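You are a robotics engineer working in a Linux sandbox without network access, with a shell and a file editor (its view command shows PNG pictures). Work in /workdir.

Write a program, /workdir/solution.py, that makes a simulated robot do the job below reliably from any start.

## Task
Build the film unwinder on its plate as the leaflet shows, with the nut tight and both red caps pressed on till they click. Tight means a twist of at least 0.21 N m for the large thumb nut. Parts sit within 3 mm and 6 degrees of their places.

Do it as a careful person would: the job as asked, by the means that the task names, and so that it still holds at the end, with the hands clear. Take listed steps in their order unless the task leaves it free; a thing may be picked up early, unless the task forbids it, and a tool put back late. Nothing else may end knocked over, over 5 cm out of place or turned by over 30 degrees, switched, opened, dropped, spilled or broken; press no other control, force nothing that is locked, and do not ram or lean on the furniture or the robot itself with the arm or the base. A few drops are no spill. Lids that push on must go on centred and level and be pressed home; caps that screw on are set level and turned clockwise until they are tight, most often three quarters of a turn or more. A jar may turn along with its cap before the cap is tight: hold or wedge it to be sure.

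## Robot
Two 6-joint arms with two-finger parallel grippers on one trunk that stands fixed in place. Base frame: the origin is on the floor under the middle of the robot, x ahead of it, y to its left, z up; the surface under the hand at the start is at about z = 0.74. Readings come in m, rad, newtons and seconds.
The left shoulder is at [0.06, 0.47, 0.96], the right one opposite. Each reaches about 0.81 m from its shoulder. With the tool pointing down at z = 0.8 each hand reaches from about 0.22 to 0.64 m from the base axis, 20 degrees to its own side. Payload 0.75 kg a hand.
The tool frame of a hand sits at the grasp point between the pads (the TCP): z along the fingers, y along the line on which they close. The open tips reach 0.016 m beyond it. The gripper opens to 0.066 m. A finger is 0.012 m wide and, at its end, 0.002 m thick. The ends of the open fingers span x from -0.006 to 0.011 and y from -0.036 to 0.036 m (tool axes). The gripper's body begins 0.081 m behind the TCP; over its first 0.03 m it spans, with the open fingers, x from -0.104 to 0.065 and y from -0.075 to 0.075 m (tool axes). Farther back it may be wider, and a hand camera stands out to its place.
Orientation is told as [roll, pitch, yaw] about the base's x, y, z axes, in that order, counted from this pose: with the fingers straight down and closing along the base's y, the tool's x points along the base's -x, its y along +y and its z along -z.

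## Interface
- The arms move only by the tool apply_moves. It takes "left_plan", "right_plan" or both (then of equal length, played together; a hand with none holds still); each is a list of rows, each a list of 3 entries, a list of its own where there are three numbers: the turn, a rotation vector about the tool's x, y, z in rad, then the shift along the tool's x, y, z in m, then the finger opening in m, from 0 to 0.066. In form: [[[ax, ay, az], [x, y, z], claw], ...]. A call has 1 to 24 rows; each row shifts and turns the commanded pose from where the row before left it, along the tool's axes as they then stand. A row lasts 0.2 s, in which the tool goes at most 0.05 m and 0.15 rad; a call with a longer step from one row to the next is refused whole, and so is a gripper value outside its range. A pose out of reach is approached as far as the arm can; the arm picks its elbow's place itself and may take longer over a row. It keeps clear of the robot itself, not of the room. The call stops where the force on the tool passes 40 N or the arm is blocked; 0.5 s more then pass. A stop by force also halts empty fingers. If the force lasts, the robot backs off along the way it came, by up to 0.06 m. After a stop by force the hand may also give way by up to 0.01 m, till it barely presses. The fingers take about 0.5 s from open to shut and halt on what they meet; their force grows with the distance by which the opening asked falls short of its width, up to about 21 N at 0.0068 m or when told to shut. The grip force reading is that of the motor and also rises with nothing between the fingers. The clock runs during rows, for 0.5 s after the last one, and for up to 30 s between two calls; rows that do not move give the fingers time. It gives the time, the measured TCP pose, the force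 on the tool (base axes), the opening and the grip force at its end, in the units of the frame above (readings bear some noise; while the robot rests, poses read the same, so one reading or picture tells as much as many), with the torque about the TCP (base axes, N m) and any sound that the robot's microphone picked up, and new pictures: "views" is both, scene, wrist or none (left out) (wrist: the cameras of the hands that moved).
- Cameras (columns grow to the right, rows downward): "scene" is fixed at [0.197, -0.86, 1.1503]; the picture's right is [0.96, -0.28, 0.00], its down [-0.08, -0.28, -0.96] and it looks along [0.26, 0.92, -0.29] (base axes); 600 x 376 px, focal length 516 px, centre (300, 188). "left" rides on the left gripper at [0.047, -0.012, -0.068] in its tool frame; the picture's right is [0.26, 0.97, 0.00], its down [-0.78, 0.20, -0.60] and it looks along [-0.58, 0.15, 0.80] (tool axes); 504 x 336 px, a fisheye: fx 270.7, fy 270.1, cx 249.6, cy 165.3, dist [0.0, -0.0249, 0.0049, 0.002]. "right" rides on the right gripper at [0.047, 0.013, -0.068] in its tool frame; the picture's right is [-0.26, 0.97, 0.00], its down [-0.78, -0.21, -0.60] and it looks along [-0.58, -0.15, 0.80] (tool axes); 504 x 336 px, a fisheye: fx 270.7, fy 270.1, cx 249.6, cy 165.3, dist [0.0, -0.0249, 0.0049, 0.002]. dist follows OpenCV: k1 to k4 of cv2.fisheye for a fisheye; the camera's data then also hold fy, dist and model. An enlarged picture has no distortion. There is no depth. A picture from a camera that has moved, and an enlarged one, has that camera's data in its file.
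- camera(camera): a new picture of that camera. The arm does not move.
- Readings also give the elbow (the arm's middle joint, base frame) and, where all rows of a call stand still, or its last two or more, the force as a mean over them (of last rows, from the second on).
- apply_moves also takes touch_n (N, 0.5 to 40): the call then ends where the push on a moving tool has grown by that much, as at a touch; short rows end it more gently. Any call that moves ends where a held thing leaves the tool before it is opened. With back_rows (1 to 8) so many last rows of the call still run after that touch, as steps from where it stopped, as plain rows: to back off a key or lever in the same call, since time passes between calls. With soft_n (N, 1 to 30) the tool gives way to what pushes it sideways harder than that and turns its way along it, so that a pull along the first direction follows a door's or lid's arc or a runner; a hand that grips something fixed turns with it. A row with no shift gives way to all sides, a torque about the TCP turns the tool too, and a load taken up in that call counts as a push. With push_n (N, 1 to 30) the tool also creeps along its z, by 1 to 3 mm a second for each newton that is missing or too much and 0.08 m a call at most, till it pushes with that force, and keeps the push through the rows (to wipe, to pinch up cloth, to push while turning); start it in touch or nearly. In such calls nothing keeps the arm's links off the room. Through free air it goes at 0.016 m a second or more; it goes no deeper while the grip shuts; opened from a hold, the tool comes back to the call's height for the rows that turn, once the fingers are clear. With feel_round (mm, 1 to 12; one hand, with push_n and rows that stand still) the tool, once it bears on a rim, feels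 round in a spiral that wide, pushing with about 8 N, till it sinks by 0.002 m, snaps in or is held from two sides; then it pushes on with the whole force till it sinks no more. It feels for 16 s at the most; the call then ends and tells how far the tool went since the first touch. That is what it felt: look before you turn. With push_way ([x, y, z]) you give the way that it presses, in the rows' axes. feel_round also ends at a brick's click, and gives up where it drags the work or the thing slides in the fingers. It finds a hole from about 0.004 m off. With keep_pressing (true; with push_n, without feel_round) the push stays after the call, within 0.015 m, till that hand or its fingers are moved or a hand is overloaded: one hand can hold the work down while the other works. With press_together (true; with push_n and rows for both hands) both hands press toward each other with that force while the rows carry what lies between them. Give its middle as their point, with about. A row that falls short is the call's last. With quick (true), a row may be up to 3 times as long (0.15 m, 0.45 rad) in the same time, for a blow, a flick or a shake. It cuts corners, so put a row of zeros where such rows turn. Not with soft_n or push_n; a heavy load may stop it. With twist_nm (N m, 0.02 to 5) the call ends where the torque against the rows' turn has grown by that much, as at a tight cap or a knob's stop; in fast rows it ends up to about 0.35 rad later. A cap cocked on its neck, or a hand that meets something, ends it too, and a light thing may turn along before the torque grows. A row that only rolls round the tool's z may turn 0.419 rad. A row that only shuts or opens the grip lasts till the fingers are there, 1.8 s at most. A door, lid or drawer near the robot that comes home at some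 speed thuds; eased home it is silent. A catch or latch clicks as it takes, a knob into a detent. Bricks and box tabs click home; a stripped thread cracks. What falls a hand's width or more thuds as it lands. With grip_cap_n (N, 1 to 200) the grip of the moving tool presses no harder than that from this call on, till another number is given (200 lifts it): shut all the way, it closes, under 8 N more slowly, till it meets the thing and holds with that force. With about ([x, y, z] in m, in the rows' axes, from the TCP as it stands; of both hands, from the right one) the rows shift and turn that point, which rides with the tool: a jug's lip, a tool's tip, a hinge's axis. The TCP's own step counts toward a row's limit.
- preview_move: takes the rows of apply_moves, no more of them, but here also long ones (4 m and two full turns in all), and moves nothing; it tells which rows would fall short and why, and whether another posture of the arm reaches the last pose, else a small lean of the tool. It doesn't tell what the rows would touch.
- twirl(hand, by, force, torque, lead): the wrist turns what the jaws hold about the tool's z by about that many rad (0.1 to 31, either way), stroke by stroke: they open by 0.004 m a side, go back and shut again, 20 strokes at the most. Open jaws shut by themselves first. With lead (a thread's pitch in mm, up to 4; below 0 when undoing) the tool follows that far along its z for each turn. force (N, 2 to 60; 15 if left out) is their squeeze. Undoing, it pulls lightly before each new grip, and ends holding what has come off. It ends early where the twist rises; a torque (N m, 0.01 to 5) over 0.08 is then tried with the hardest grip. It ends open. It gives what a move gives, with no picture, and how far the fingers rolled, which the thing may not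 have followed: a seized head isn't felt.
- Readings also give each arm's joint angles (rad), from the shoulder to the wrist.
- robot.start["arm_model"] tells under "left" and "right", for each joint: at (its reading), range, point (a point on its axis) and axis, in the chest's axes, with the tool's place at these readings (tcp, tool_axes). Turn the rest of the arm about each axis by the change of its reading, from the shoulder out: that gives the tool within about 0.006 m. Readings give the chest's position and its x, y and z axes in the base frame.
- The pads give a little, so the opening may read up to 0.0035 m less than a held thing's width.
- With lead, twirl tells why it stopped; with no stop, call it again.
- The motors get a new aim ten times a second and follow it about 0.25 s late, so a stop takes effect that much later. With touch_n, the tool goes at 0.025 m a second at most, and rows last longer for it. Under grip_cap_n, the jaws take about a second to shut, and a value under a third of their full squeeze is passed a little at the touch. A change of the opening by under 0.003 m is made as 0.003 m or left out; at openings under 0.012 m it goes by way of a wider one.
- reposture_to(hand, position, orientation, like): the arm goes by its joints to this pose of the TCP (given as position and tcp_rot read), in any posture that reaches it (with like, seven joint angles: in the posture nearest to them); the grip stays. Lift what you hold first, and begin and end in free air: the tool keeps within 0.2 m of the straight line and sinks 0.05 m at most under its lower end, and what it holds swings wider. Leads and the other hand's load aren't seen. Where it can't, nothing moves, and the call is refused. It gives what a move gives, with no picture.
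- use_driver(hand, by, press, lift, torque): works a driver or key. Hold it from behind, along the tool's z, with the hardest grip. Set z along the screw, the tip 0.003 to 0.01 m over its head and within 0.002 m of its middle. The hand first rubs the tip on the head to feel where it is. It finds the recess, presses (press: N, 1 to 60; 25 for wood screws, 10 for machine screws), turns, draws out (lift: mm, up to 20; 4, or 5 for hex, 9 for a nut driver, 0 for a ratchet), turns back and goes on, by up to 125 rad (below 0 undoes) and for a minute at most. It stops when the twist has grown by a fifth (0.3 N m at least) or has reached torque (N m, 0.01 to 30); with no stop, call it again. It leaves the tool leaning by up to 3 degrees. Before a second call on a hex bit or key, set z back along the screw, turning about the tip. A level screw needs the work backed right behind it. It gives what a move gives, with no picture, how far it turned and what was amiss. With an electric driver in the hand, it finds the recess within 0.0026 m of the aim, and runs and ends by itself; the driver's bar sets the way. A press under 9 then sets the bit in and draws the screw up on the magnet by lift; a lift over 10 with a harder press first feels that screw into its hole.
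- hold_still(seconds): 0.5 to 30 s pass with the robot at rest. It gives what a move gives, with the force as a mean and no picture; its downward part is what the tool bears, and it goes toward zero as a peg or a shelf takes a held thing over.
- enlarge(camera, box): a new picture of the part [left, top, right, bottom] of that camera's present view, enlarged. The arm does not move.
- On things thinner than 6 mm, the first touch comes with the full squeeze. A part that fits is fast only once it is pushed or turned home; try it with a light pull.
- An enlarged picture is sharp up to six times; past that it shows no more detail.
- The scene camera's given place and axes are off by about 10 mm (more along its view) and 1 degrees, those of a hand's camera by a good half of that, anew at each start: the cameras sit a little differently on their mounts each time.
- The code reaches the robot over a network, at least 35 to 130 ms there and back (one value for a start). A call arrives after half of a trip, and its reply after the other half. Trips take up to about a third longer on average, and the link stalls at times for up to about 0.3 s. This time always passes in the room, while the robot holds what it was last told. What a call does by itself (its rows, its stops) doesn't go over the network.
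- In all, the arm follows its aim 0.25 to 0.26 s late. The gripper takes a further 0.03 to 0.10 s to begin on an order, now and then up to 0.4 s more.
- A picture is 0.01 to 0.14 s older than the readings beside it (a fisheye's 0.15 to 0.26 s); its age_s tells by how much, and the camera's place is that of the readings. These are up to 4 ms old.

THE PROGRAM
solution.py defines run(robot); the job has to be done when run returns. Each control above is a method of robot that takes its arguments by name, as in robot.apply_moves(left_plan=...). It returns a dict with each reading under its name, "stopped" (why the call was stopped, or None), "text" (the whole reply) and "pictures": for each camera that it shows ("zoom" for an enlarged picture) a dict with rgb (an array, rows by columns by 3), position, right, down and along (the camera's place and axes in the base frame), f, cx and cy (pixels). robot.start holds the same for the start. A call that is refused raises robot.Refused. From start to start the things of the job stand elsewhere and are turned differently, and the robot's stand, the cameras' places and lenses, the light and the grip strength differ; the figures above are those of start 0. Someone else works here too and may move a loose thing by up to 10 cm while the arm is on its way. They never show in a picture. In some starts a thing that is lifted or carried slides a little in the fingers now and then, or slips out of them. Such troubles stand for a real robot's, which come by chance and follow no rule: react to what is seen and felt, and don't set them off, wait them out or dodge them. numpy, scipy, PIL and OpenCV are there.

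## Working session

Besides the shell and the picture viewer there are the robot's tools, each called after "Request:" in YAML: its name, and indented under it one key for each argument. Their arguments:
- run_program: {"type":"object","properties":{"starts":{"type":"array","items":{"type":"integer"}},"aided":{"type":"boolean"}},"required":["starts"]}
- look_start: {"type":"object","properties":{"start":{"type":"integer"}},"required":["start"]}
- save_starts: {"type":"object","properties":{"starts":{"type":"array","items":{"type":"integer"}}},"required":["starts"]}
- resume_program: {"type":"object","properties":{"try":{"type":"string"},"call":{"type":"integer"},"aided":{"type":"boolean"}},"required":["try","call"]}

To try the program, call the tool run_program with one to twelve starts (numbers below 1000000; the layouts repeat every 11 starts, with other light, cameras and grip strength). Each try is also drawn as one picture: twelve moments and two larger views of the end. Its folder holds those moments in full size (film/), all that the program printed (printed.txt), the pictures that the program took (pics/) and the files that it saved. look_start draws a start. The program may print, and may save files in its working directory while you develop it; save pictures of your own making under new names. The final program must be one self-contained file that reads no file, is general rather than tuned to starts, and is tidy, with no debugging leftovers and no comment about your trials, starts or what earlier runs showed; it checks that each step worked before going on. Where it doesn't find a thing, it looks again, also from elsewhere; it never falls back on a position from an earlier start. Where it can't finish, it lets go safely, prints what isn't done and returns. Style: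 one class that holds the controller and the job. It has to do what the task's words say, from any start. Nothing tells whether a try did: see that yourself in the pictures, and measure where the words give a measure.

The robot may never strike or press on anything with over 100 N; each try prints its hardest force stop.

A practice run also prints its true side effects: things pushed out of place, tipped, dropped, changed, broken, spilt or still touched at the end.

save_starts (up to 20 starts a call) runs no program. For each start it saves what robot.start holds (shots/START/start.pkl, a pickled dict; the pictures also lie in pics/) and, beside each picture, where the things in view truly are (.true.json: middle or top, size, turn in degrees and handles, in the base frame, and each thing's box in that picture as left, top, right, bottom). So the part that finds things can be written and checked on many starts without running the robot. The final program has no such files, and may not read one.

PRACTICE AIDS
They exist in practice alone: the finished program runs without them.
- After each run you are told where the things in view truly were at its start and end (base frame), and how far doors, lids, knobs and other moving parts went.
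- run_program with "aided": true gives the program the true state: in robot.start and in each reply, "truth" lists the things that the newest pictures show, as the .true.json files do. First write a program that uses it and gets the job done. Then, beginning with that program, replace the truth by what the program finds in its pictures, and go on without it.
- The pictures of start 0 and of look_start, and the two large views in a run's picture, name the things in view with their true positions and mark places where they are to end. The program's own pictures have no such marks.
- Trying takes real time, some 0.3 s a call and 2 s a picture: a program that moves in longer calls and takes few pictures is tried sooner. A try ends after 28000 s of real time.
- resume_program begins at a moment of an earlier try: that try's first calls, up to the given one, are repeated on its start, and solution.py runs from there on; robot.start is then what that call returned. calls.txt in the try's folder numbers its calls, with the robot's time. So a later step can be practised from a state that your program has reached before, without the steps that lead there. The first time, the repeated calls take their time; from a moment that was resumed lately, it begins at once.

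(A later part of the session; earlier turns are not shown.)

```bash
cd /workdir; ls; ls src; grep "fit .* black roller" runs/040_start73001/log.txt | tail -30
```

```text
L.sh
__pycache__
bak
dev
ed.py
lib.py
make.sh
mont.py
pics
reg
runs
shots
solution.py
src
start0
t1.py
v
a_head.py
b_geom.py
c_edges.py
d_maps.py
e_plan.py
f_ctrl.py
g_job.py
h_hand.py
i_fast.py
    fit 803 black roller share 0.61 n 61 moved [ 2.7  1.8 -3.4 41.  22.3 -0.1] tilt [ 22.3 -41. ]
    fit 803 black roller share 0.05 n 6 moved [ 0.  -0.7 -0.5 18.8  1.8 -0. ] tilt [  1.8 -18.8]
    fit 808 black roller share 0.24 n 31 moved [  1.6   3.6   0.  -41.7 -64.9  -0.1] tilt [-64.9  41.7]
    fit 808 black roller share 0.04 n 5 moved [  0.2   0.6   1.3  14.2 -17.1   0. ] tilt [-17.1 -14.2]
    fit 808 black roller share 0.24 n 31 moved [  1.6   3.6   0.  -41.7 -64.9  -0.1] tilt [-64.9  41.7]
    fit 808 black roller share 0.04 n 5 moved [  0.2   0.6   1.3  14.2 -17.1   0. ] tilt [-17.1 -14.2]
    fit 808 black roller share 0.25 n 33 moved [  1.1   4.4  -0.9  11.3 -61.6   0.1] tilt [-61.5 -11.3]
    fit 808 black roller share 0.04 n 5 moved [-0.4 -0.1  0.9  2.1  5.2 -0. ] tilt [ 5.2 -2.1]
    fit 808 black roller share 0.06 n 8 moved [  0.3  -0.6  -0.4  21.  -40.7   0.1] tilt [-40.7 -21. ]
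    fit 808 black roller share 0.05 n 7 moved [  0.7  -0.4  -0.3  12.3 -31.    0.1] tilt [-31.  -12.3]
    fit 808 black roller share 0.09 n 13 moved [ -0.3   0.7  -0.6  12.4 -45.2  -0.1] tilt [-45.2 -12.4]
    fit 808 black roller share 0.06 n 8 moved [  0.6  -0.4  -0.3  -1.7 -33.6  -0.1] tilt [-33.5   1.7]
    fit 808 black roller share 0.09 n 13 moved [  0.1   1.2  -2.3  -4.9 -67.3  -0.2] tilt [-67.3   4.9]
    fit 808 black roller share 0.06 n 9 moved [ 0.2 -0.5  1.3 -4.2  7.5  0. ] tilt [7.5 4.2]
    fit 808 black roller share 0.07 n 10 moved [  0.3  -0.1  -0.2  11.3 -26.2  -0. ] tilt [-26.2 -11.3]
    fit 808 black roller share 0.07 n 10 moved [ -0.5  -1.    0.2 -11.8  -4.    0. ] tilt [-4.  11.8]
    fit 808 black roller share 0.05 n 7 moved [  0.    0.8   0.8 -12.4  -5.4  -0. ] tilt [-5.4 12.4]
    fit 808 black roller share 0.06 n 8 moved [ 0.   0.9  0.7 -8.4 -8.5  0. ] tilt [-8.5  8.4]
    fit 808 black roller share 0.00 n 0 moved [0. 0. 0. 0. 0. 0.] tilt [0. 0.]
    fit 808 black roller share 0.00 n 0 moved [0. 0. 0. 0. 0. 0.] tilt [0. 0.]
    fit 811 black roller share 0.99 n 142 moved [-0.7  0.5 -0.4 -1.5  0.9 -0. ] tilt [0.9 1.5]
    fit 815 black roller share 0.99 n 142 moved [ 0.1  0.  -0.1 -1.1  0.9 -0. ] tilt [0.9 1.1]
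    fit 833 black roller share 0.93 n 117 moved [ 0.2  0.1 -2.4  3.5  3.4  0. ] tilt [ 6.9 -3.6]
    fit 861 black roller share 0.56 n 61 moved [ -3.5  -2.   -0.9 -68.3 127.5  -1.1] tilt [127.1  68. ]
    fit 861 black roller share 0.93 n 104 moved [ 1.3  0.6 -1.4  0.5  1.  -0. ] tilt [ 1.  -0.5]
    fit 867 black roller share 0.86 n 104 moved [  1.8   3.9   0.5  82.4 -24.6   0.2] tilt [-24.5 -82.3]
    fit 872 black roller share 0.72 n 83 moved [  3.6  -0.8  -0.2 -30.7 -75.8   0.2] tilt [-75.7  30.7]
    fit 872 black roller share 0.99 n 86 moved [-0.5  0.5 -1.3 -0.6 17.6 -0. ] tilt [17.6  0.6]
    fit 877 black roller share 0.75 n 89 moved [  1.8   3.3   0.6  76.  -32.7   0.4] tilt [-32.7 -75.9]
    fit 877 black roller share 0.92 n 108 moved [ 0.6 -0.4 -1.4  0.5  2.3  0. ] tilt [ 2.3 -0.5]
```

```bash
cd /workdir; cat src/a_head.py src/b_geom.py src/c_edges.py
```

```text
"""Builds the film unwinder on its plate, in the order of the leaflet.

Each arm first calibrates its joints and its camera against the plate and its own fingertips. Every part is
then found, measured between the fingers, threaded onto its post under closed-loop control, and checked.
Poses are 4x4 matrices, lengths metres, angles radians.
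"""
from functools import partial
from types import SimpleNamespace

import cv2
import numpy as np

MM = 1e-3
UP = np.array([0.0, 0.0, 1.0])
TABLE = 0.74
CELL = 2 * MM                                  # of maps of the bench
BENCH_AREA = (0.1, 0.8, -0.56, 0.46)           # x from, x to, y from, y to
PLATFORM_EDGE, PLATFORM_TOP = 0.174, 0.84      # of the robot's own stand
BACK_ROW = 0.66                                # from this x on, what stands on the bench hides what is behind it
CARRY_HEIGHT = TABLE + 0.092                   # of a carried part's foot

# The plate, in its own frame: origin in the middle of its top, y towards the spindle.
PLATE_HALF = (59.15 * MM, 91.1 * MM)
PLATE_THICKNESS = 8 * MM
SPINDLE_AT = (0.0, 35 * MM)
POSTS_AT = ((-33 * MM, -62 * MM), (33 * MM, -62 * MM))
MARK_RADIUS = 15 * MM
SPINDLE_TOP, POST_TOP = 65 * MM, 54 * MM
NUT_SEAT, PITCH = 55.5 * MM, 1.25 * MM
TIGHT, FIRM, HARD = 0.21, 0.27, 0.4            # twists, in N m: asked for, aimed at, and not to be passed
CAP_PUSH = 24.0                                # newtons, at most

# Colours, as boxes of hue (degrees from -60), saturation and value, in pictures balanced on the bench's colour.
BENCH_COLOUR = np.array([0.655, 1.0, 1.26])
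BENCH = [(188, 224, 0.32, 0.67, 0.15, 1.0)]
TAN = [(21, 39, 0.3, 0.75, 0.1, 1.0)]
ORANGE = [(8, 25, 0.52, 1.0, 0.15, 1.0), (8, 38, 0.33, 1.0, 0.96, 1.0)]
BLUE = [(195, 222, 0.68, 1.0, 0.3, 1.0), (180, 230, 0.03, 1.0, 0.96, 1.0)]
CARD = [(26, 55, 0.14, 0.55, 0.15, 1.0)]
BRASS = [(35, 125, 0.25, 1.0, 0.1, 1.0), (35, 75, 0.1, 1.0, 0.93, 1.0)]
BLACK = [(-60, 300, 0.0, 0.3, 0.0, 0.48), (-60, 300, 0.0, 1.0, 0.0, 0.19)]
WHITE = [(-60, 300, 0.0, 0.3, 0.45, 1.0)]
RED = [(-55, 8, 0.3, 1.0, 0.15, 1.0)]
BLOWN_OUT = 245                                # level of green from which glare leaves bare metal no colour


def kind_of_part(name, tints, solid, bore, grip, rims=(), smooth=True):
    """A part, in millimetres and standing on its foot.

    solid: its cylinders (radius, bottom, top);
    grip: the width between the fingers, their depth below the top and their distance from the axis;
    rims: further circles that show (radius, height); smooth: whether its flanks have a clean outline.
    """
    solid, (width, depth, offset) = np.array(solid) * MM, np.array(grip) * MM
    return SimpleNamespace(name=name, tints=tints, solid=solid, bore=bore * MM,
                           rims=np.array(rims) * MM, smooth=smooth, width=width, depth=depth, offset=offset,
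                           radius=solid[:, 0].max(), height=solid[:, 2].max())


WASHER = kind_of_part("brake washer", TAN, [(20, 0, 8)], 6.5, (40, 7, 0))
HUB = kind_of_part("roll hub", ORANGE, [(52, 0, 3), (13, 3, 32)], 6.5, (26, 9.5, 0))
ROLL = kind_of_part("film roll", BLUE, [(52, 0, 30)], 38, (14, 10, 45), rims=[(40.1, 30)])
DISC = kind_of_part("clamp disc", BLACK, [(46, 0, 3), (13, 3, 15)], 6.5, (26, 9.5, 0))
NUT = kind_of_part("thumb nut", BRASS, [(14.2, 0, 14)], 4.3, (29.5, 10, 0), smooth=False)
WHITE_ROLLER = kind_of_part("white roller", WHITE, [(11, 0, 44)], 4.5, (22, 18, 0))
BLACK_ROLLER = kind_of_part("black roller", BLACK, [(11, 0, 44)], 4.5, (22, 18, 0))
CAP = kind_of_part("red cap", RED, [(9, 0, 12), (6, 14.9, 15)], 0, (18, 11.5, 0))

# The arm.
HANDS = ("left", "right")
JOINTS = [0, 1, 3, 4, 5, 6]                    # the joints that move, among the seven that are read
SHOULDER = 1
WRIST_TO_TCP = 0.2
UPPER_ARM, FOREARM = 0.306, 0.3
LONGEST_REACH = 0.596                          # shoulder to wrist
LEANS = np.arange(-0.3, 0.91, 0.075)
HEADINGS = np.arange(-2.4, 2.41, 0.15)
# Friction gives each joint a dead band: the shoulder's by its edges going up and down, the others by half its width.
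SHOULDER_LEADS = (-0.034, 0.007)
PLAY = np.array([2.2, 0, 4.0, 2.0, 2.5, 2.5]) * 1e-3
LEAST_TURN_ROUND = np.array([0.7, 5, 1.5, 0.6, 0.9, 0.9]) * 1e-3
USUAL_LEADS = np.array([(-4, -40, -6, -10, -12, -8), (4, 12, 14, 10, 6, 8)]) * 1e-3
LARGEST_LEADS = np.array([(-30, -70, -60, -80, -80, -200), (30, 80, 60, 80, 80, 200)]) * 1e-3
DOWNWARD = np.diag([-1.0, 1.0, -1.0])
FULL_OPENING = 0.066
SQUEEZE = 9 * MM                               # by how much the opening asked falls short of a part's width
TRAVEL_HEIGHT = 0.87
FRICTION_PUSH, TOUCH = 3.0, 5.0                # newtons: read while going down freely, and beyond that at a touch
RELAY_COST = 4.0
PECKS, MISHAPS = 8, 8                          # how many to bear, at one shoulder and with one part
# How a part may have slid in the fingers: along the tool's x and z in millimetres, and round its y.
SLIDES = [(0, 0, 0), (0, 5, 0), (0, -5, 0), (5, 0, 0), (-5, 0, 0), (0, 0, 0.2), (0, 0, -0.2), (0, 9, 0)]
FISHEYE_FOCAL, FISHEYE_CENTRE = 270.0, np.array([252.0, 168.0])
SURVEY_SHIFTS = ((0, 0), (0.04, 0.07), (-0.03, -0.07))
# Postures over the plate: turn of the heading, lean, height and opening.
PLATE_VIEWS = [(0, 0, 0.95, 0.066), (0.5, 0.3, 0.9, 0.05), (0, 0.5, 0.88, 0.04), (-0.5, 0.15, 0.92, 0.066),
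               (0, 0.2, 0.87, 0.055)]
SEARCH_TURNS = (0, 0.6, -0.6)

# A finger, in the tool frame: its tip, and how its sides spread with the distance behind the tip.
TIP_X = (-3.0 * MM, 6.8 * MM)
TIP_Z = 15.9 * MM
TIP_THICKNESS = 2 * MM
SPREAD_BACK, SPREAD_FRONT, SPREAD_OUT, SPREAD_IN = 0.353, 0.207, 0.417, 0.096
# Boxes in the tool frame, each as x from, x to, y to either side, z from, z to: rail, camera and bracket.
HAND_BOXES = np.array([(-40, 25, 75, -111, -81), (40, 65, 33, -105, -68), (-120, -65, 30, -150, -100)]) * MM

# Spread of an arm's unknowns: joint offsets, sag under gravity, place and turn of the camera on its mount.
CALIBRATION_SPREAD = np.r_[[0.04] * 6, 0.03, 0.03, 0.03, 0.05, 0.05, [0.007] * 3, [0.007] * 3]


# ---------------------------------------------------------------------------------------------- geometry

def rotation(vector):
    return cv2.Rodrigues(np.asarray(vector, float))[0]


def rotation_vector(matrix):
    skew = np.array([matrix[2, 1] - matrix[1, 2], matrix[0, 2] - matrix[2, 0], matrix[1, 0] - matrix[0, 1]]) / 2
    sine = np.linalg.norm(skew)
    return skew * np.arctan2(sine, (np.trace(matrix) - 1) / 2) / sine if sine > 1e-12 else skew


def pose(position=(0, 0, 0), axes=np.eye(3)):
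    result = np.eye(4)
    result[:3, :3], result[:3, 3] = axes, position
    return result


def inverse(frame):
    return pose(-frame[:3, :3].T @ frame[:3, 3], frame[:3, :3].T)


def carried(frame, points):
    """Points of a frame, in the frame that it is given in."""
    return np.asarray(points) @ frame[:3, :3].T + frame[:3, 3]


def nudged(frame, step):
    """The frame shifted by step[:3] and turned about its own origin by step[3:]."""
    return pose(frame[:3, 3] + step[:3], rotation(step[3:]) @ frame[:3, :3])


def gap(goal, frame):
    """The step that nudges the frame onto the goal."""
    return np.r_[goal[:3, 3] - frame[:3, 3], rotation_vector(goal[:3, :3] @ frame[:3, :3].T)]


def apart(frame, other):
    """The level distance between two frames."""
    return np.linalg.norm(frame[:2, 3] - other[:2, 3])


def raised(frame, height):
    return pose(frame[:3, 3] + height * UP, frame[:3, :3])


def tool_axes(heading, lean):
    """Fingers that close level and lean from straight down towards the heading."""
    return rotation(heading * UP) @ rotation([0, -lean, 0]) @ DOWNWARD


def holding(point, axes, place):
    """The tool pose with these axes that brings a point of the tool to a place."""
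    return pose(np.asarray(place) - axes @ point, axes)


def bearing(vector):
    return np.arctan2(vector[1], vector[0])


def unit(vectors):
    return vectors / np.maximum(np.linalg.norm(vectors, axis=-1, keepdims=True), 1e-12)


def slope(function, x, step=1e-6):
    """Value and Jacobian of a function."""
    value = function(x)
    return value, np.array([function(x + step * row) - value for row in np.eye(len(x))]).T / step


def forward(arm, angles):
    """Tool pose for joint angles, with the joints' axes and a point on each."""
    chain, axes, points = np.eye(4), np.empty((6, 3)), np.empty((6, 3))
    for i in range(6):
        axes[i], points[i] = chain[:3, :3] @ arm.axes[i], carried(chain, arm.points[i])
        turn = rotation(arm.axes[i] * (angles[i] - arm.rest[i]))
        chain = chain @ pose(arm.points[i] - turn @ arm.points[i], turn)
    return chain @ arm.rest_tool, axes, points


def jacobian(axes, points, place):
    return np.r_[np.cross(axes, place - points).T, axes.T]


def solve_joints(model, goal, angles):
    """Joint angles, near the given ones, at which model(angles) puts the tool at the goal."""
    for _ in range(40):
        tool, axes, points = model(angles)
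        miss = gap(goal, tool)
        if np.abs(miss).max() < 1e-6:
            break
        matrix = jacobian(axes, points, tool[:3, 3])
        step = np.linalg.solve(matrix.T @ matrix + 1e-6 * np.eye(6), matrix.T @ miss)
        angles = angles + step / max(1.0, np.abs(step).max() / 0.3)
    return angles


def deflected(arm, angles, calibration):
    """Like forward(), for the true arm: its joints are offset and sag under the hand's weight."""
    tool, axes, points = forward(arm, angles)
    levers = -np.cross(axes, carried(tool, (0, 0, -0.1)) - points)[:, 2]
    return forward(arm, angles + calibration[:6] + np.r_[0, calibration[6:11]] * levers)


# ------------------------------------------------------------------------------------ fitting models to edges

def project(view, points):
    local = carried(inverse(view.camera), points)
    return local[..., :2] / np.maximum(local[..., 2:], 1e-4) * view.focal + view.centre


def sample(image, pixels, outside=0):
    grid = np.float32(pixels - 0.5)
    return cv2.remap(image, grid[..., 0], grid[..., 1], cv2.INTER_LINEAR, borderValue=outside)


def brightness(colour):
    return (colour[..., 0] + colour[..., 1] + colour[..., 2]) / 3


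def blueness(colour):
    return (colour[..., 2] - colour[..., 0]) / (brightness(colour) + 20)


def tinted(colours, tints, loosely=False):
    """Which colours lie in one of the boxes; taken loosely, they may also be in shade or pale with glare."""
    hue, saturation, value = np.moveaxis(cv2.cvtColor(np.float32(colours) / 255, cv2.COLOR_RGB2HSV), 2, 0)
    hue = (hue + 60) % 360 - 60
    boxes = [np.multiply(box, (1, 1, 0.15, 1, 0.4, 1)) + (-5, 5, 0, 0, 0, 0) for box in tints] if loosely else tints
    return np.any([(box[0] <= hue) & (hue <= box[1]) & (box[2] <= saturation) & (saturation <= box[3])
                   & (box[4] <= value) & (value <= box[5] + 0.01) for box in boxes], axis=0)


def line_edge(start, end, outward, count, test):
    """An edge is its sample points, their tangents, their outward sides and a test of the colours across it."""
    start, end = np.asarray(start, float), np.asarray(end, float)
    points = start + (end - start) * (np.arange(count)[:, None] + 0.5) / count
    return points, np.tile(unit(end - start), (count, 1)), np.tile(np.asarray(outward, float), (count, 1)), test


def arc_edge(middle, radius, count, test, first=0.0, last=2 * np.pi):
    angles = first + (last - first) * (np.arange(count) + 0.5) / count
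    outward = np.c_[np.cos(angles), np.sin(angles), np.zeros(count)]
    return np.asarray(middle) + radius * outward, np.cross(UP, outward), outward, test


def facing_arc(middle, radius, eye):
    """First and last angle of the side of an upright cylinder that faces the eye."""
    towards = eye[:2] - np.asarray(middle)[:2]
    half = np.arccos(min(radius / max(np.linalg.norm(towards), 1e-9), 1.0))
    return bearing(towards) - half, bearing(towards) + half


def flank_edges(middle, radius, low, high, eye, count, test):
    """The two outlines of an upright cylinder."""
    first, last = facing_arc(middle, radius, eye)
    edges = []
    for angle in (first, last) if last - first > 1 else ():
        outward = np.array([np.cos(angle), np.sin(angle), 0])
        foot = np.r_[middle[:2], 0] + radius * outward
        edges.append(line_edge(foot + low * UP, foot + high * UP, outward, count, test))
    return edges


def plate_edges(eye, black_side):
    """The plate's outline and, once it is known which way round it lies, its marks and the posts' flanks."""
    def outline(inner, outer):
        return (blueness(inner) < 0.22) & (brightness(inner) > 50) & (blueness(outer) > blueness(inner) + 0.22)

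    def darker(inner, outer):
        return (brightness(inner) < 0.8 * brightness(outer)) & (np.abs(blueness(outer)) < 0.22)

    def lighter(inner, outer):
        ratio = brightness(outer) / (brightness(inner) + 1)
        return (ratio < 0.96) & (ratio > 0.5) & (np.abs(blueness(outer)) < 0.22)

    edges = []
    for axis, sign in ((0, -1), (0, 1), (1, -1), (1, 1)):
        outward, along = sign * np.eye(3)[axis], PLATE_HALF[1 - axis] * np.eye(3)[1 - axis]
        bevel = 1.7 * MM if eye @ outward > PLATE_HALF[axis] else 0.55 * MM
        middle = outward * PLATE_HALF[axis] - bevel * UP
        edges.append(line_edge(middle - along, middle + along, outward, 36 - 12 * axis, outline))
    if black_side is not None:
        for side, at in enumerate(POSTS_AT):
            edges.append(arc_edge((*at, 0), MARK_RADIUS, 36, darker if side == black_side else lighter))
            edges += flank_edges(at, 3.95 * MM, 3 * MM, 42 * MM, eye, 8, darker)
        edges += flank_edges(SPINDLE_AT, 5.95 * MM, 3 * MM, 47 * MM, eye, 14, darker)
    return edges


def finger_edges(opening):
    def outline(inner, outer):
        return (brightness(inner) < 80) & (brightness(outer) > brightness(inner) + 25)

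    edges, length = [], 28 * MM
    for side in (-1, 1):
        back, front = (np.array([x, side * opening / 2, TIP_Z]) for x in TIP_X)
        corner = front + (0, side * TIP_THICKNESS, 0)
        edges += [line_edge(back + (MM, 0, 0), front - (MM, 0, 0), (0, -0.3 * side, 1), 10, outline),
                  line_edge(back, back + length * np.array([-SPREAD_BACK, side * SPREAD_IN, -1]),
                            (-0.3, -side, 0), 20, outline),
                  line_edge(corner, corner + length * np.array([SPREAD_FRONT, side * SPREAD_OUT, -1]),
                            (1, 0.3 * side, 0.5), 20, outline)]
    return edges


def part_edges(kind, eye, strict):
    """A part's outline and bore; unless strict, also the edges that lie between two of its own faces."""
    def own(colours, tints, loosely):
        return tinted(colours, tints, loosely) | (tints is BRASS) & (colours[..., 1] > BLOWN_OUT)

    def outline(inner, outer):
        lighter = (kind.tints is BLACK) & (brightness(outer) > 2 * brightness(inner) + 25)
        alike = own(outer, kind.tints, False) & ~lighter
        return own(inner, kind.tints, not strict) & ~(strict & alike)

    def bore(inner, outer):
        return own(outer, CARD if kind is ROLL else kind.tints, not strict) & (
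            ~tinted(inner, kind.tints + CARD) | (brightness(inner) < (0.8 if strict else 1.0) * brightness(outer)))

    def core(inner, outer):
        return tinted(inner, CARD) & ~tinted(outer, CARD)

    edges = [arc_edge((0, 0, height), radius, 48, core) for radius, height in kind.rims]
    if kind.bore and eye[2] > kind.height:
        edges.append(arc_edge((0, 0, kind.height), kind.bore, 32, bore))
    for radius, low, high in kind.solid:
        first, last = facing_arc((0, 0), radius, eye)
        if kind.smooth and high - low > MM and low == 0:
            edges += [arc_edge((0, 0, high), radius, 32, outline, last, first + 2 * np.pi),
                      arc_edge((0, 0, low), radius, 24, outline, first, last)]
            if high - low > 5 * MM:
                count = int(2 + (high - low) / (3 * MM))
                edges += flank_edges((0, 0), radius, low + MM, high - MM, eye, count, outline)
                edges += [] if strict else [arc_edge((0, 0, high), radius, 24, outline, first, last)]
        elif not strict or not kind.smooth:
            edges.append(arc_edge((0, 0, high), radius, 40, outline))
    shown = [~behind_part(kind, eye, points, -0.3 * MM) for points, *_ in edges]
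    return [(points[keep], tangents[keep], outward[keep], test)
            for (points, tangents, outward, test), keep in zip(edges, shown) if keep.any()]


def behind_part(kind, eye, points, margin, bore=0):
    """Which points a part hides from the eye, all in the part's frame; with bore, not those seen in its mouth."""
    hidden = np.any([behind_cylinder(eye, points, radius + margin, low - margin, high + margin)
                     for radius, low, high in kind.solid], axis=0)
    return hidden & ~behind_cylinder(eye, points, bore - margin, kind.height - MM, kind.height) if bore else hidden


def behind_placed_part(view, kind, frame, points, margin):
    """Which points a part with this frame hides in a view."""
    to_part = inverse(frame)
    return behind_part(kind, carried(to_part, view.camera[:3, 3]), carried(to_part, points), margin)


def behind_fingers(view, points, margin=0.7 * MM):
    """Which points the camera's own fingers hide."""
    shape = points.shape[:-1]
    to_tool = inverse(view.tool)
    eye = carried(to_tool, view.camera[:3, 3])
    rays = carried(to_tool, points.reshape(-1, 3)) - eye
    hidden = np.zeros(len(rays), bool)
    for side in (-1, 1):
        half = view.opening / 2
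        faces = np.array([(0, 0, 1, TIP_Z), (0, 0, -1, 0.085),
                          (1, 0, SPREAD_FRONT, TIP_X[1] + SPREAD_FRONT * TIP_Z),
                          (-1, 0, SPREAD_BACK, SPREAD_BACK * TIP_Z - TIP_X[0]),
                          (0, side, SPREAD_OUT, half + TIP_THICKNESS + SPREAD_OUT * TIP_Z),
                          (0, -side, -SPREAD_IN, -half - SPREAD_IN * TIP_Z)])
        closing = rays @ faces[:, :3].T
        crossing = (faces[:, 3] + margin - faces[:, :3] @ eye) / np.where(closing == 0, 1e-12, closing)
        enter = np.where(closing < 0, crossing, 0).max(axis=1)
        hidden |= enter < np.minimum(np.where(closing >= 0, crossing, 1).min(axis=1), 1)
    return hidden.reshape(shape)


def behind_cylinder(eye, points, radius, low, high):
    """Which points an upright cylinder about the origin hides from the eye."""
    rays = points - eye
    square = np.maximum((rays[..., :2] ** 2).sum(axis=-1), 1e-12)
    nearest = -(rays[..., :2] @ eye[:2]) / square
    inside = nearest ** 2 - (eye[:2] @ eye[:2] - radius ** 2) / square
    half = np.sqrt(np.maximum(inside, 0))
    rise = np.where(rays[..., 2] == 0, 1e-12, rays[..., 2])
    levels = np.array([(low - eye[2]) / rise, (high - eye[2]) / rise])
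    enter = np.maximum(np.maximum(nearest - half, levels.min(axis=0)), 0)
    return (inside > 0) & (enter < np.minimum(np.minimum(nearest + half, levels.max(axis=0)), 1))


def match_edges(view, frame, edges, span, hidden):
    """Searches across each visible sample of the edges, span pixels either way, for the edge in the picture."""
    matches, offsets = [], np.arange(-span, span + 1)
    for local, tangents, outward, test in edges:
        points = carried(frame, local)
        pixels = project(view, points)
        normals = unit(project(view, carried(frame, local + 1e-4 * tangents)) - pixels)[:, ::-1] * (1, -1)
        outwards = project(view, carried(frame, local + 1e-4 * outward)) - pixels
        normals *= np.where((normals * outwards).sum(axis=1) < 0, -1, 1)[:, None]
        visible = (pixels > 4).all(axis=1) & (pixels < np.array(view.image.shape[1::-1]) - 4).all(axis=1)
        visible &= ~hidden(points)
        if not visible.any():
            continue
        local, pixels, normals = local[visible], pixels[visible], normals[visible]
        probes = pixels[:, None] + normals[:, None] * np.arange(-span - 3, span + 4)[:, None]
        colours = sample(view.image, np.clip(probes, 0.5, np.array(view.image.shape[1::-1]) - 0.5))
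        contrast = np.linalg.norm(colours[:, 2:] - colours[:, :-2], axis=2)
        before, here, after = contrast[:, 1:-3], contrast[:, 2:-2], contrast[:, 3:-1]
        merit = here * ((here >= before) & (here >= after) & test(colours[:, :-6], colours[:, 6:]))
        merit *= np.exp(-0.5 * (offsets / (0.8 * span)) ** 2)
        best = (np.arange(len(local)), merit.argmax(axis=1))
        fraction = 0.5 * (before - after)[best] / np.minimum((before + after - 2 * here)[best], -1e-6)
        matches.append((local, pixels + normals * (offsets[best[1]] + fraction)[:, None], normals, merit[best] > 4))
    if not matches:
        return np.zeros((0, 3)), np.zeros((0, 2)), np.zeros((0, 2)), np.zeros(0, bool)
    return [np.concatenate(column) for column in zip(*matches)]


def fit_model(view, edges_for, guess, spread, spans, hidden):
    """Moves a rigid model from its guessed frame onto the picture's edges, coarse to fine.

    Gives the frame, what the picture tells of it (inverse covariance), and how many and what share of the
    visible samples lie on an edge.
    """
    frame, prior = guess, np.diag(1 / np.square(spread))
    fit = SimpleNamespace(frame=guess, information=np.zeros((6, 6)), count=0, share=0.0)
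    for span in spans:
        eye = carried(inverse(frame), view.camera[:3, 3])
        local, pixels, normals, found = match_edges(view, frame, edges_for(eye), span, hidden)
        if found.sum() < 8:
            return SimpleNamespace(frame=guess, information=np.zeros((6, 6)), count=0, share=0.0)
        local, pixels, normals = local[found], pixels[found], normals[found]
        for scale in np.maximum(span / np.array([2, 3, 5, 7, 7]), 0.5):
            misses, matrix = slope(lambda step: ((project(view, carried(nudged(frame, step), local)) - pixels)
                                                 * normals).sum(axis=1), np.zeros(6))
            weighted = matrix.T / (scale ** 2 + misses ** 2) / 4
            fit.information = weighted @ matrix
            frame = nudged(frame, np.linalg.solve(fit.information + prior,
                                                  prior @ gap(guess, frame) - weighted @ misses))
        fit.frame, fit.count = frame, int((np.abs(misses) < max(1.2, view.focal / 500)).sum())
        fit.share = fit.count / len(found)
    return fit


def fit_part(view, kind, guess, spread, span, hidden):
    """Fits a part that may lie up to span, in metres, from where it is guessed to be.

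    Without a span the guess is taken to be close, and all the part's edges are used from the start.
    """
    scale = view.focal / np.linalg.norm(guess[:3, 3] - view.camera[:3, 3])
    spans = [int(each) for each in (span or 1.5 * MM) * scale * 0.5 ** np.array([0, 0, 1, 2, 3, 4]) if each > 5] + [5]
    rough = fit_model(view, lambda eye: part_edges(kind, eye, span > 0), guess, spread, spans, hidden)
    return fit_model(view, lambda eye: part_edges(kind, eye, False), rough.frame, spread, (4, 3), hidden)
```

```bash
cd /workdir; cat src/d_maps.py src/e_plan.py
```

```text
# ------------------------------------------------------------------------------------------ finding things

def bench_map(view, area, height, cell):
    """The picture laid flat on a level plane: colours, and where the picture shows that plane at all."""
    xs, ys = np.arange(area[0], area[1], cell), np.arange(area[2], area[3], cell)
    points = np.dstack([*np.meshgrid(xs, ys, indexing="ij"), np.full((len(xs), len(ys)), height)])
    pixels = project(view, points)
    seen = (pixels > 1).all(axis=2) & (pixels < np.array(view.image.shape[1::-1]) - 1).all(axis=2)
    seen[seen] = ~behind_fingers(view, points[seen], 3 * MM)
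    for part in view.covers:
        seen[seen] = ~behind_placed_part(view, part.kind, part.frame, points[seen], 4 * MM)
    return sample(view.image, np.clip(pixels, -9, 9999)), seen


def bare_bench(view, colours):
    """Which colours are the bench's own, rather than its dim reflection in something dark."""
    return tinted(colours, BENCH) & (colours[..., 1] > 0.47 * view.exposure)


def mean_under(kernel, mask, seen):
    """Mean of a mask under a kernel at every cell, and the share of the kernel that is seen there."""
    kernel = np.float32(kernel) / kernel.sum()
    share = cv2.filter2D(np.float32(seen), -1, kernel, borderType=cv2.BORDER_CONSTANT)
    total = cv2.filter2D(np.float32(mask * seen), -1, kernel, borderType=cv2.BORDER_CONSTANT)
    return total / np.maximum(share, 1e-3), share


def find_plate(view, area, cell=4 * MM):
    """Best place for a grey rectangle of the plate's size on the blue bench: score and frame."""
    colours, seen = bench_map(view, area, TABLE + PLATE_THICKNESS, cell)
    grey = (np.abs(blueness(colours)) < 0.22) & (brightness(colours) > 60)
    bench = blueness(colours) > 0.3
    xs, ys = np.meshgrid(*[np.arange(-35, 36) * cell] * 2, indexing="ij")
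    best = (0.0, None)
    for heading in np.radians(np.arange(-90, 90, 5)):
        beyond = np.maximum(np.abs(xs * np.cos(heading) + ys * np.sin(heading)) - PLATE_HALF[0],
                            np.abs(ys * np.cos(heading) - xs * np.sin(heading)) - PLATE_HALF[1])
        inner, share = mean_under(beyond < 0, grey, seen)
        outer, _ = mean_under((beyond > 0) & (beyond < 20 * MM), bench, seen)
        score = inner * outer * np.minimum(share / 0.8, 1)
        i, j = np.unravel_index(score.argmax(), score.shape)
        if score[i, j] > best[0]:
            best = (score[i, j], pose((area[0] + i * cell, area[2] + j * cell, TABLE + PLATE_THICKNESS),
                                      rotation(heading * UP)))
    return best


def find_black_mark(view, plate):
    """The plate's frame turned so that the posts lie at its -y end, and which of them has the black mark."""
    choices = []
    for frame in (plate, plate @ pose(axes=rotation(np.pi * UP))):
        for side, at in enumerate(POSTS_AT):
            ring = carried(frame, arc_edge((*at, 0), 0.65 * MARK_RADIUS, 24, None)[0])
            shown = ring[~behind_fingers(view, ring, 4 * MM)]
            if len(shown) > 12:
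                choices.append((np.median(brightness(sample(view.image, project(view, shown)[None]))), frame, side))
    choices.sort(key=lambda choice: choice[0])
    if len(choices) < 3 or choices[0][0] > 0.65 * choices[1][0]:
        return None, None
    return choices[0][1:]


def outline_scores(kind, eye, own, bare, seen):
    """How well a part that stands at each cell of a map explains the colours in and around its outline."""
    reach = int((kind.radius + 2 * kind.height + 8 * MM) / CELL)
    steps = np.arange(-reach, reach + 1) * CELL
    cells = np.dstack([*np.meshgrid(steps, steps, indexing="ij"), np.zeros((len(steps),) * 2)])
    inside = behind_part(kind, eye, cells, -1 * MM, kind.bore)
    around = behind_part(kind, eye, cells, 7 * MM) & ~behind_part(kind, eye, cells, 2 * MM)
    inner, share = mean_under(inside, own, seen)
    outer, ring = mean_under(around, np.where(bare, 1, np.where(own, 0, 0.4)), seen)
    return inner * outer ** 2 * np.minimum(np.minimum(share, ring) / 0.5, 1)


def find_parts(views, kind, area):
    """Frames in which the views show a part standing on the bench, with their scores, best first."""
    least, pad = 0.4 * (kind.radius ** 2 - kind.bore ** 2) / CELL ** 2, int((kind.radius + kind.height) / CELL) + 8
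    sharp = broad = weights = 0
    for view in views:
        colours, seen = bench_map(view, area, TABLE, CELL)
        scores, own, bare = np.zeros(seen.shape, np.float32), tinted(colours, kind.tints), bare_bench(view, colours)
        _, _, blobs, middles = cv2.connectedComponentsWithStats(np.uint8(own & seen))
        for (left, top, wide, high, size), (j, i) in zip(blobs[1:], middles[1:]):
            if size > least:
                window = np.s_[max(top - pad, 0):top + high + pad, max(left - pad, 0):left + wide + pad]
                eye = view.camera[:3, 3] - (area[0] + i * CELL, area[2] + j * CELL, TABLE)
                scores[window] = np.maximum(scores[window],
                                            outline_scores(kind, eye, own[window], bare[window], seen[window]))
        weight = np.clip(2 * cv2.blur(np.float32(seen), (pad, pad)) - 1, 0, 1) ** 2
        sharp, weights = sharp + weight * scores, weights + weight
        broad = broad + weight * cv2.dilate(scores, np.ones((7, 7)))
    scores = broad / np.maximum(weights, 0.3)
    merit = scores + 0.5 * sharp / np.maximum(weights, 0.3)
    peaks = np.argwhere((merit >= cv2.dilate(merit, np.ones((15, 15)))) & (scores > 0.25))
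    found = [(scores[i, j], pose((area[0] + i * CELL, area[2] + j * CELL, TABLE))) for i, j in peaks]
    return sorted(found, key=lambda each: -each[0])


# ------------------------------------------------------------------------------------------ choosing grips

def cell_of(points):
    """Row and column in a map of the bench."""
    size = np.ceil(np.diff(BENCH_AREA)[::2] / CELL - 1e-6).astype(int)
    cells = np.clip(np.rint((np.asarray(points)[..., :2] - BENCH_AREA[::2]) / CELL).astype(int), 0, size - 1)
    return cells[..., 0], cells[..., 1]


def disc_of(radius):
    return cv2.getStructuringElement(cv2.MORPH_ELLIPSE, (2 * round(radius / CELL) + 1,) * 2)


def add_cylinder(heights, middle, radius, top):
    row, column = cell_of(middle)
    outline = cv2.circle(np.zeros(heights.shape, np.uint8), (int(column), int(row)), round(radius / CELL), 1, -1)
    heights[outline > 0] = np.maximum(heights[outline > 0], top)


def covered_cells(views):
    """Where on a map of the bench the views show something other than the bare bench."""
    bare = shown = False
    for view in views:
        colours, seen = bench_map(view, BENCH_AREA, TABLE, CELL)
        bare, shown = bare | seen & bare_bench(view, colours), shown | seen
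    return shown & ~bare


def clutter_heights(covered):
    """Guessed heights of unknown things on the bench: the broader, the taller."""
    taken = np.uint8(covered)
    front, back = cell_of([(PLATFORM_EDGE + 0.07, 0), (BACK_ROW, 0)])[0]
    taken[:front], taken[back:] = 0, np.maximum.accumulate(taken[back:])
    inside = cv2.distanceTransform(taken, cv2.DIST_L2, 3) * CELL
    broad = cv2.dilate(inside, disc_of(14 * MM)) > 12 * MM
    return np.float32(TABLE + taken * np.where(broad, np.clip(0.05 + 1.5 * inside, 0.115, 0.27), 0.012))


def grown(heights):
    """The same map, with the tall things on it somewhat wider and taller."""
    tall = np.where(heights > TABLE + 0.05, heights + 0.02, TABLE)
    return np.maximum(heights, cv2.dilate(np.float32(tall), disc_of(6 * MM)))


def finger_gap(kind):
    """The opening with which the fingers go down around a part."""
    return kind.width + 16 * MM


def hand_points(opening):
    """Points on the underside of the hand, in the tool frame."""
    points = [(x, side * y, TIP_Z - back) for side in (-1, 1) for back in np.array([0, 10, 25, 45, 70, 95]) * MM
              for x in (TIP_X[0] - SPREAD_BACK * back, TIP_X[1] + SPREAD_FRONT * back)
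              for y in (opening / 2, opening / 2 + TIP_THICKNESS + SPREAD_OUT * back)]
    for first, last, half, low, high in HAND_BOXES:
        xs, ys = (np.linspace(a, b, int((b - a) / (9 * MM)) + 2) for a, b in ((first, last), (-half, half)))
        points += [(x, y, high) for x in xs for y in ys] + [(last, y, low) for y in ys]
    return np.array(points)


def grip_pose(kind, lean, side):
    """The tool's pose in the frame of a part that it grips, heading along that frame's x."""
    axes = tool_axes(0, lean)
    pad = np.array([np.mean(TIP_X) + 4 * MM * np.sin(lean), 0, TIP_Z])
    lowest = min(axes[2, 0] * (x - pad[0]) for x in TIP_X)
    return holding(pad, axes, (0, side * kind.offset, kind.height - kind.depth - lowest))


def turned_to(place, heading):
    return pose(place, rotation(heading * UP))


def posture_costs(arm, tools):
    """How awkward tool poses are: near the end of the arm's reach, or with the wrist straight or twisted."""
    fingers = tools[:, :3, 2]
    wrist = tools[:, :3, 3] - WRIST_TO_TCP * fingers - arm.shoulder
    reach, azimuth = np.linalg.norm(wrist, axis=1), bearing(wrist.T)
    fold, lift = (np.arccos(np.clip((reach ** 2 + near ** 2 - far ** 2) / (2 * reach * near), -1, 1))
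                  for near, far in ((FOREARM, UPPER_ARM), (UPPER_ARM, FOREARM)))
    rise = np.arcsin(wrist[:, 2] / reach)
    dip = fold - rise
    outwards = fingers[:, 0] * np.cos(azimuth) + fingers[:, 1] * np.sin(azimuth)
    bend = -np.sin(dip) * outwards - np.cos(dip) * fingers[:, 2]
    twist = np.abs((bearing(tools[:, :3, 1].T) - np.pi / 2 - azimuth + np.pi) % (2 * np.pi) - np.pi)
    lowest = deflected(arm, np.r_[0, arm.limits[SHOULDER, 1], 0.7, 0, 0.5, 0], arm.calibration)[2]
    spare = rise + lift - np.arcsin(unit(lowest[SHOULDER + 1] - lowest[SHOULDER])[2])
    cost = (0.4 * twist + np.maximum(reach - LONGEST_REACH + 0.025, 0) * 40 + np.maximum(0.55 - bend, 0) * 4
            + np.maximum(0.07 - spare, 0) * 40)
    possible = (reach < LONGEST_REACH - 4 * MM) & (reach > 0.25) & (bend > 0.14) & (twist < 2.0) & (spare > 0.015)
    return np.where(possible, cost, np.inf)


def grip_costs(arms, kind, place, rise, heights):
    """The cost of each heading for each way to hold a part at a place, from which it has to rise that far.

    The ways are keyed by hand, lean and the side on which the fingers take an off-centre grip.
    """
    near, wide = (cv2.dilate(heights, disc_of(margin)) for margin in (4 * MM, 12 * MM))
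    frames = np.array([turned_to(place, heading) for heading in HEADINGS])
    hand, costs = hand_points(finger_gap(kind)), {}
    for lean in LEANS:
        for side in (-1, 1) if kind.offset else (0,):
            tools = frames @ grip_pose(kind, lean, side)
            points = np.einsum("hij,pj->hpi", tools[:, :3, :3], hand) + tools[:, None, :3, 3]
            crowding = sum(weight * np.maximum(level[cell_of(points)] + margin - points[..., 2], 0).max(axis=1)
                           for level, margin, weight in ((near, 0, 1500), (wide, 6 * MM, 60)))
            for arm in arms:
                posture = np.maximum(posture_costs(arm, tools), posture_costs(arm, pose(rise * UP) @ tools))
                costs[arm.hand, lean, side] = crowding + posture + abs(lean - 0.05) + 3 * max(lean - 0.55, 0)
    return costs


def discourage(costs, way, heading):
    """Raises the cost of the grips that are much like one that was tried before."""
    for (hand, lean, _), row in costs.items():
        if hand == way[0]:
            row += 1.5 * np.exp(-((HEADINGS - heading) / 0.6) ** 2 - ((lean - way[1]) / 0.4) ** 2)


def best_transfer(taking, leaving):
    """The cheapest way to hold a part at both ends of a transfer, with its cost and both headings."""
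    way = min(taking, key=lambda each: taking[each].min() + leaving[each].min())
    return SimpleNamespace(way=way, cost=taking[way].min() + leaving[way].min(),
                           taking=HEADINGS[taking[way].argmin()], leaving=HEADINGS[leaving[way].argmin()])


def best_stroke(costs):
    """The way to hold a part that allows the longest turn, with the headings at which that begins and ends."""
    strokes = []
    for way, row in costs.items():
        bounds = np.flatnonzero(np.diff(np.r_[0, row < min(row.min() + 1.5, 6.0), 0]))
        strokes += [SimpleNamespace(way=way, first=HEADINGS[end - 1], last=HEADINGS[start],
                                    merit=HEADINGS[end - 1] - HEADINGS[start] - 2 * row[start:end].mean())
                    for start, end in bounds.reshape(-1, 2)]
    return max(strokes, key=lambda stroke: stroke.merit, default=None)
```

```bash
cd /workdir; cat src/g_job.py; cat dev/seek.py
```

```text
    # ----------------------------------------------------------------------------------------------- survey

    def look_at(self, arm, place, radius):
        """A close picture of a place."""
        local = carried(inverse(self.tool(arm) @ self.true_mount(arm, arm.calibration)), place)
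        middle = FISHEYE_CENTRE + FISHEYE_FOCAL * np.arctan2(np.hypot(*local[:2]), local[2]) * unit(local[:2])
        half = min(FISHEYE_FOCAL * np.arctan2(radius, np.linalg.norm(local)), 200)
        middle = np.clip(middle, 30, 2 * FISHEYE_CENTRE - 30)
        room = np.minimum(np.minimum(middle, 2 * FISHEYE_CENTRE - middle), half)
        return self.look(arm, np.r_[middle - room, middle + room])

    def hidden(self, view, points, but=None):
        """Which points are hidden in a view by the fingers, by parts other than the given one, or by its post."""
        hidden = behind_fingers(view, points)
        if but is not None:
            foot = self.seat(but, 0)
            hidden |= behind_cylinder(view.camera[:3, 3] - foot, points - foot, 4.5 * MM, 0, self.top_of(but))
        for part in self.parts:
            if part is not but and part.frame is not None:
                frame = view.tool @ part.held if part is view.arm.load else part.frame
                hidden |= behind_placed_part(view, part.kind, frame, points, 1.5 * MM)
        return hidden

    def rise(self, arm, height):
        """Straight up, unless the tool is that high already."""
        tool = self.tool(arm)
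        if tool[2, 3] < height - 5 * MM:
            self.glide(arm, [raised(tool, height - tool[2, 3])])

    def park(self, arm):
        if not arm.parked:
            self.rise(arm, 0.93)
            self.glide(arm, [pose((0.27, 0.35 * arm.side, 1.0), tool_axes(-0.4 * arm.side, 0))], 0.045)
            arm.parked = True

    def engage(self, arm):
        """Clears the bench for one arm."""
        for other in self.arms.values():
            if other is not arm:
                self.park(other)
        arm.parked = False

    def overview(self, shift):
        """Pictures of the whole bench from both hands."""
        views = []
        for arm in sorted(self.arms.values(), key=lambda each: each.parked):
            self.rise(arm, 0.93)
            for x, lean in ((0.3, 0.0), (0.44, 0.1)):
                place = (x + shift[0], 0.15 * arm.side - 0.05 + shift[1], 1.04)
                self.glide(arm, [pose(place, tool_axes(-0.1 * arm.side, lean))], 0.045, FULL_OPENING)
                views.append(self.look(arm, (70, 0, 430, 200)))
            arm.parked = False
        return views

    def locate_plate(self, views):
        """Finds the plate's outline in the overview, and from close by which way round it lies."""
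        for view in views:
            self.sight_fingers(view)
        score, guess, view = max((find_plate(self.locate(view), BENCH_AREA) + (view,) for view in views),
                                 key=lambda each: each[0])
        if score < 0.5:
            return False
        guess = self.fit_plate(view, guess, (16, 8, 4)).frame
        for arm in sorted(self.arms.values(), key=lambda each: np.linalg.norm(guess[:3, 3] - each.shoulder)):
            view = self.view_plate(arm, guess, *PLATE_VIEWS[0])
            frame, side = find_black_mark(view, self.fit_plate(view, guess, (40, 20, 10, 5, 3)).frame)
            if frame is not None:
                self.black_side = side
                self.plate = turned_to(np.r_[frame[:2, 3], TABLE + PLATE_THICKNESS], bearing(frame[:3, 0]))
                if self.sight_plate(view, frame, (8, 4, 3)):
                    return True
                self.plate = self.black_side = None
        return False

    def view_plate(self, arm, plate, turn, lean, height, opening):
        self.engage(arm)
        axes = tool_axes(bearing(plate[:3, 3] - arm.shoulder) + turn, lean)
        sight = unit(axes @ (-0.22, 0, 1))
        goal = holding(arm.mount[:3, 3], axes, plate[:3, 3] + sight * (height + 0.06 - plate[2, 3]) / sight[2])
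        self.glide(arm, [raised(goal, height - goal[2, 3])], opening=opening)
        view = self.look(arm, (85, 0, 415, 240))
        self.sight_fingers(view)
        return view

    def calibrate_arm(self, arm):
        views = []
        for posture in PLATE_VIEWS + PLATE_VIEWS:
            view = self.view_plate(arm, self.plate, *posture)
            if self.sight_plate(view, self.plate, (40, 20, 10, 5, 3)):
                views.append(view)
            if len(views) == len(PLATE_VIEWS):
                return views
        raise Mishap(f"the {arm.hand} arm could not be calibrated on the plate")

    def take_stock(self, views):
        """Finds the loose parts in the views, and maps what else stands on the bench.

        A place counts less where it adjoins something large, or where a closer look has already failed.
        A part that the views don't show keeps the place at which it was last seen.
        """
        views = [self.locate(view) for view in views]
        covered = covered_cells(views)
        _, labels, blobs, _ = cv2.connectedComponentsWithStats(np.uint8(covered))
        areas = np.where(covered, blobs[labels, cv2.CC_STAT_AREA], 0) * CELL ** 2
        wanting, found = [part for part in self.parts if not part.fitted], []
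        for kind in {part.kind.name: part.kind for part in wanting}.values():
            found += [(score, frame, kind) for score, frame in find_parts(views, kind, BENCH_AREA)]
            found += [(0.55, part.frame, kind) for part in wanting if part.kind is kind and part.frame is not None]

        def merit(score, frame, kind):
            doubts = sum(name == kind.name and apart(frame, at) < 15 * MM for name, at in self.mistaken)
            joined = areas[cell_of(frame[:3, 3])] > 12 * kind.radius * (kind.radius + kind.height)
            return (score - 0.25 * joined + 4 * kind.radius) / (1 + doubts)

        for part in wanting:
            part.frame = None
        for _, frame, kind in sorted(found, key=lambda each: -merit(*each)):
            part = next((part for part in wanting if part.kind is kind and part.frame is None), None)
            clear = all(apart(frame, other.frame) > max(other.kind.radius, kind.radius)
                        for other in self.parts if other.frame is not None)
            if part is not None and clear and frame[0, 3] > PLATFORM_EDGE and not self.on_plate(frame[:3, 3]):
                part.frame = frame
        self.clutter = np.full(covered.shape, TABLE, np.float32)
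        self.clutter = clutter_heights(covered & (cv2.dilate(self.heights(), disc_of(10 * MM)) < TABLE + MM))

    def on_plate(self, place):
        return (np.abs(carried(inverse(self.plate), place)[:2]) < PLATE_HALF).all()

    def heights(self, but=None, post=None):
        """A map of how high things stand, without one part and the post that it goes on."""
        heights = self.clutter.copy()
        heights[:cell_of((PLATFORM_EDGE - 4 * MM, 0))[0]] = PLATFORM_TOP
        corners = carried(self.plate, np.array([(-1, -1, 0), (1, -1, 0), (1, 1, 0), (-1, 1, 0)]) * (*PLATE_HALF, 0))
        cv2.fillConvexPoly(heights, np.int32(cell_of(corners)[::-1]).T.copy(), float(self.plate[2, 3]))
        for at, top in [(SPINDLE_AT, SPINDLE_TOP)] + [(at, POST_TOP) for at in POSTS_AT]:
            if at != post:
                add_cylinder(heights, carried(self.plate, (*at, 0)), 5 * MM, self.plate[2, 3] + top)
        for part in self.parts:
            if part is not but and part.frame is not None and not (part.fitted and part.post == post):
                for radius, _, top in part.kind.solid:
                    add_cylinder(heights, part.frame[:3, 3], radius, part.frame[2, 3] + top)
        return heights

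    def survey(self):
        """Finds the plate and the parts, and calibrates both arms."""
        for shift in SURVEY_SHIFTS:
            views = self.overview(shift)
            if self.locate_plate(views):
                break
        else:
            raise Mishap("the plate was not found")
        for arm in sorted(self.arms.values(), key=lambda each: each.parked):
            views += self.calibrate_arm(arm)
        black, white = POSTS_AT[self.black_side], POSTS_AT[1 - self.black_side]
        steps = [(WASHER, SPINDLE_AT, 0), (HUB, SPINDLE_AT, 8), (ROLL, SPINDLE_AT, 11), (DISC, SPINDLE_AT, 41),
                 (NUT, SPINDLE_AT, 63.5), (WHITE_ROLLER, white, 0), (BLACK_ROLLER, black, 0),
                 (CAP, white, 45), (CAP, black, 45)]
        self.parts = [SimpleNamespace(kind=kind, post=post, level=level * MM, frame=None, held=None, tries=[],
                                      strokes=[], twists=[], clicked=False, fitted=False)
                      for kind, post, level in steps]
        self.take_stock(views)
        return True

_adv2 = UnwinderBuilder.advance
def probe(self, part):
    keep = part.frame; out = []
    arm = min(self.arms.values(), key=lambda each: np.linalg.norm(self.seat(part) - each.shoulder))
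    self.recover()
    for turn in SEARCH_TURNS:
        self.view_plate(arm, self.plate, turn, *PLATE_VIEWS[0][1:])
        ok = self.inspect(arm, part, part.level); out.append((bool(ok), round(VIEWS[-1].best / 60, 2), None if not ok else round(self.from_seat(part, part.frame)[1] * 1e3, 1)))
        part.frame = keep
    return out
def advance2(self, part):
    if not part.fitted and not part.tries: print('before', part.kind.name, probe(self, part))
    done = _adv2(self, part)
    if done:
        part.fitted = False; print('after ', part.kind.name, probe(self, part)); part.fitted = True
    return done
UnwinderBuilder.advance = advance2
```

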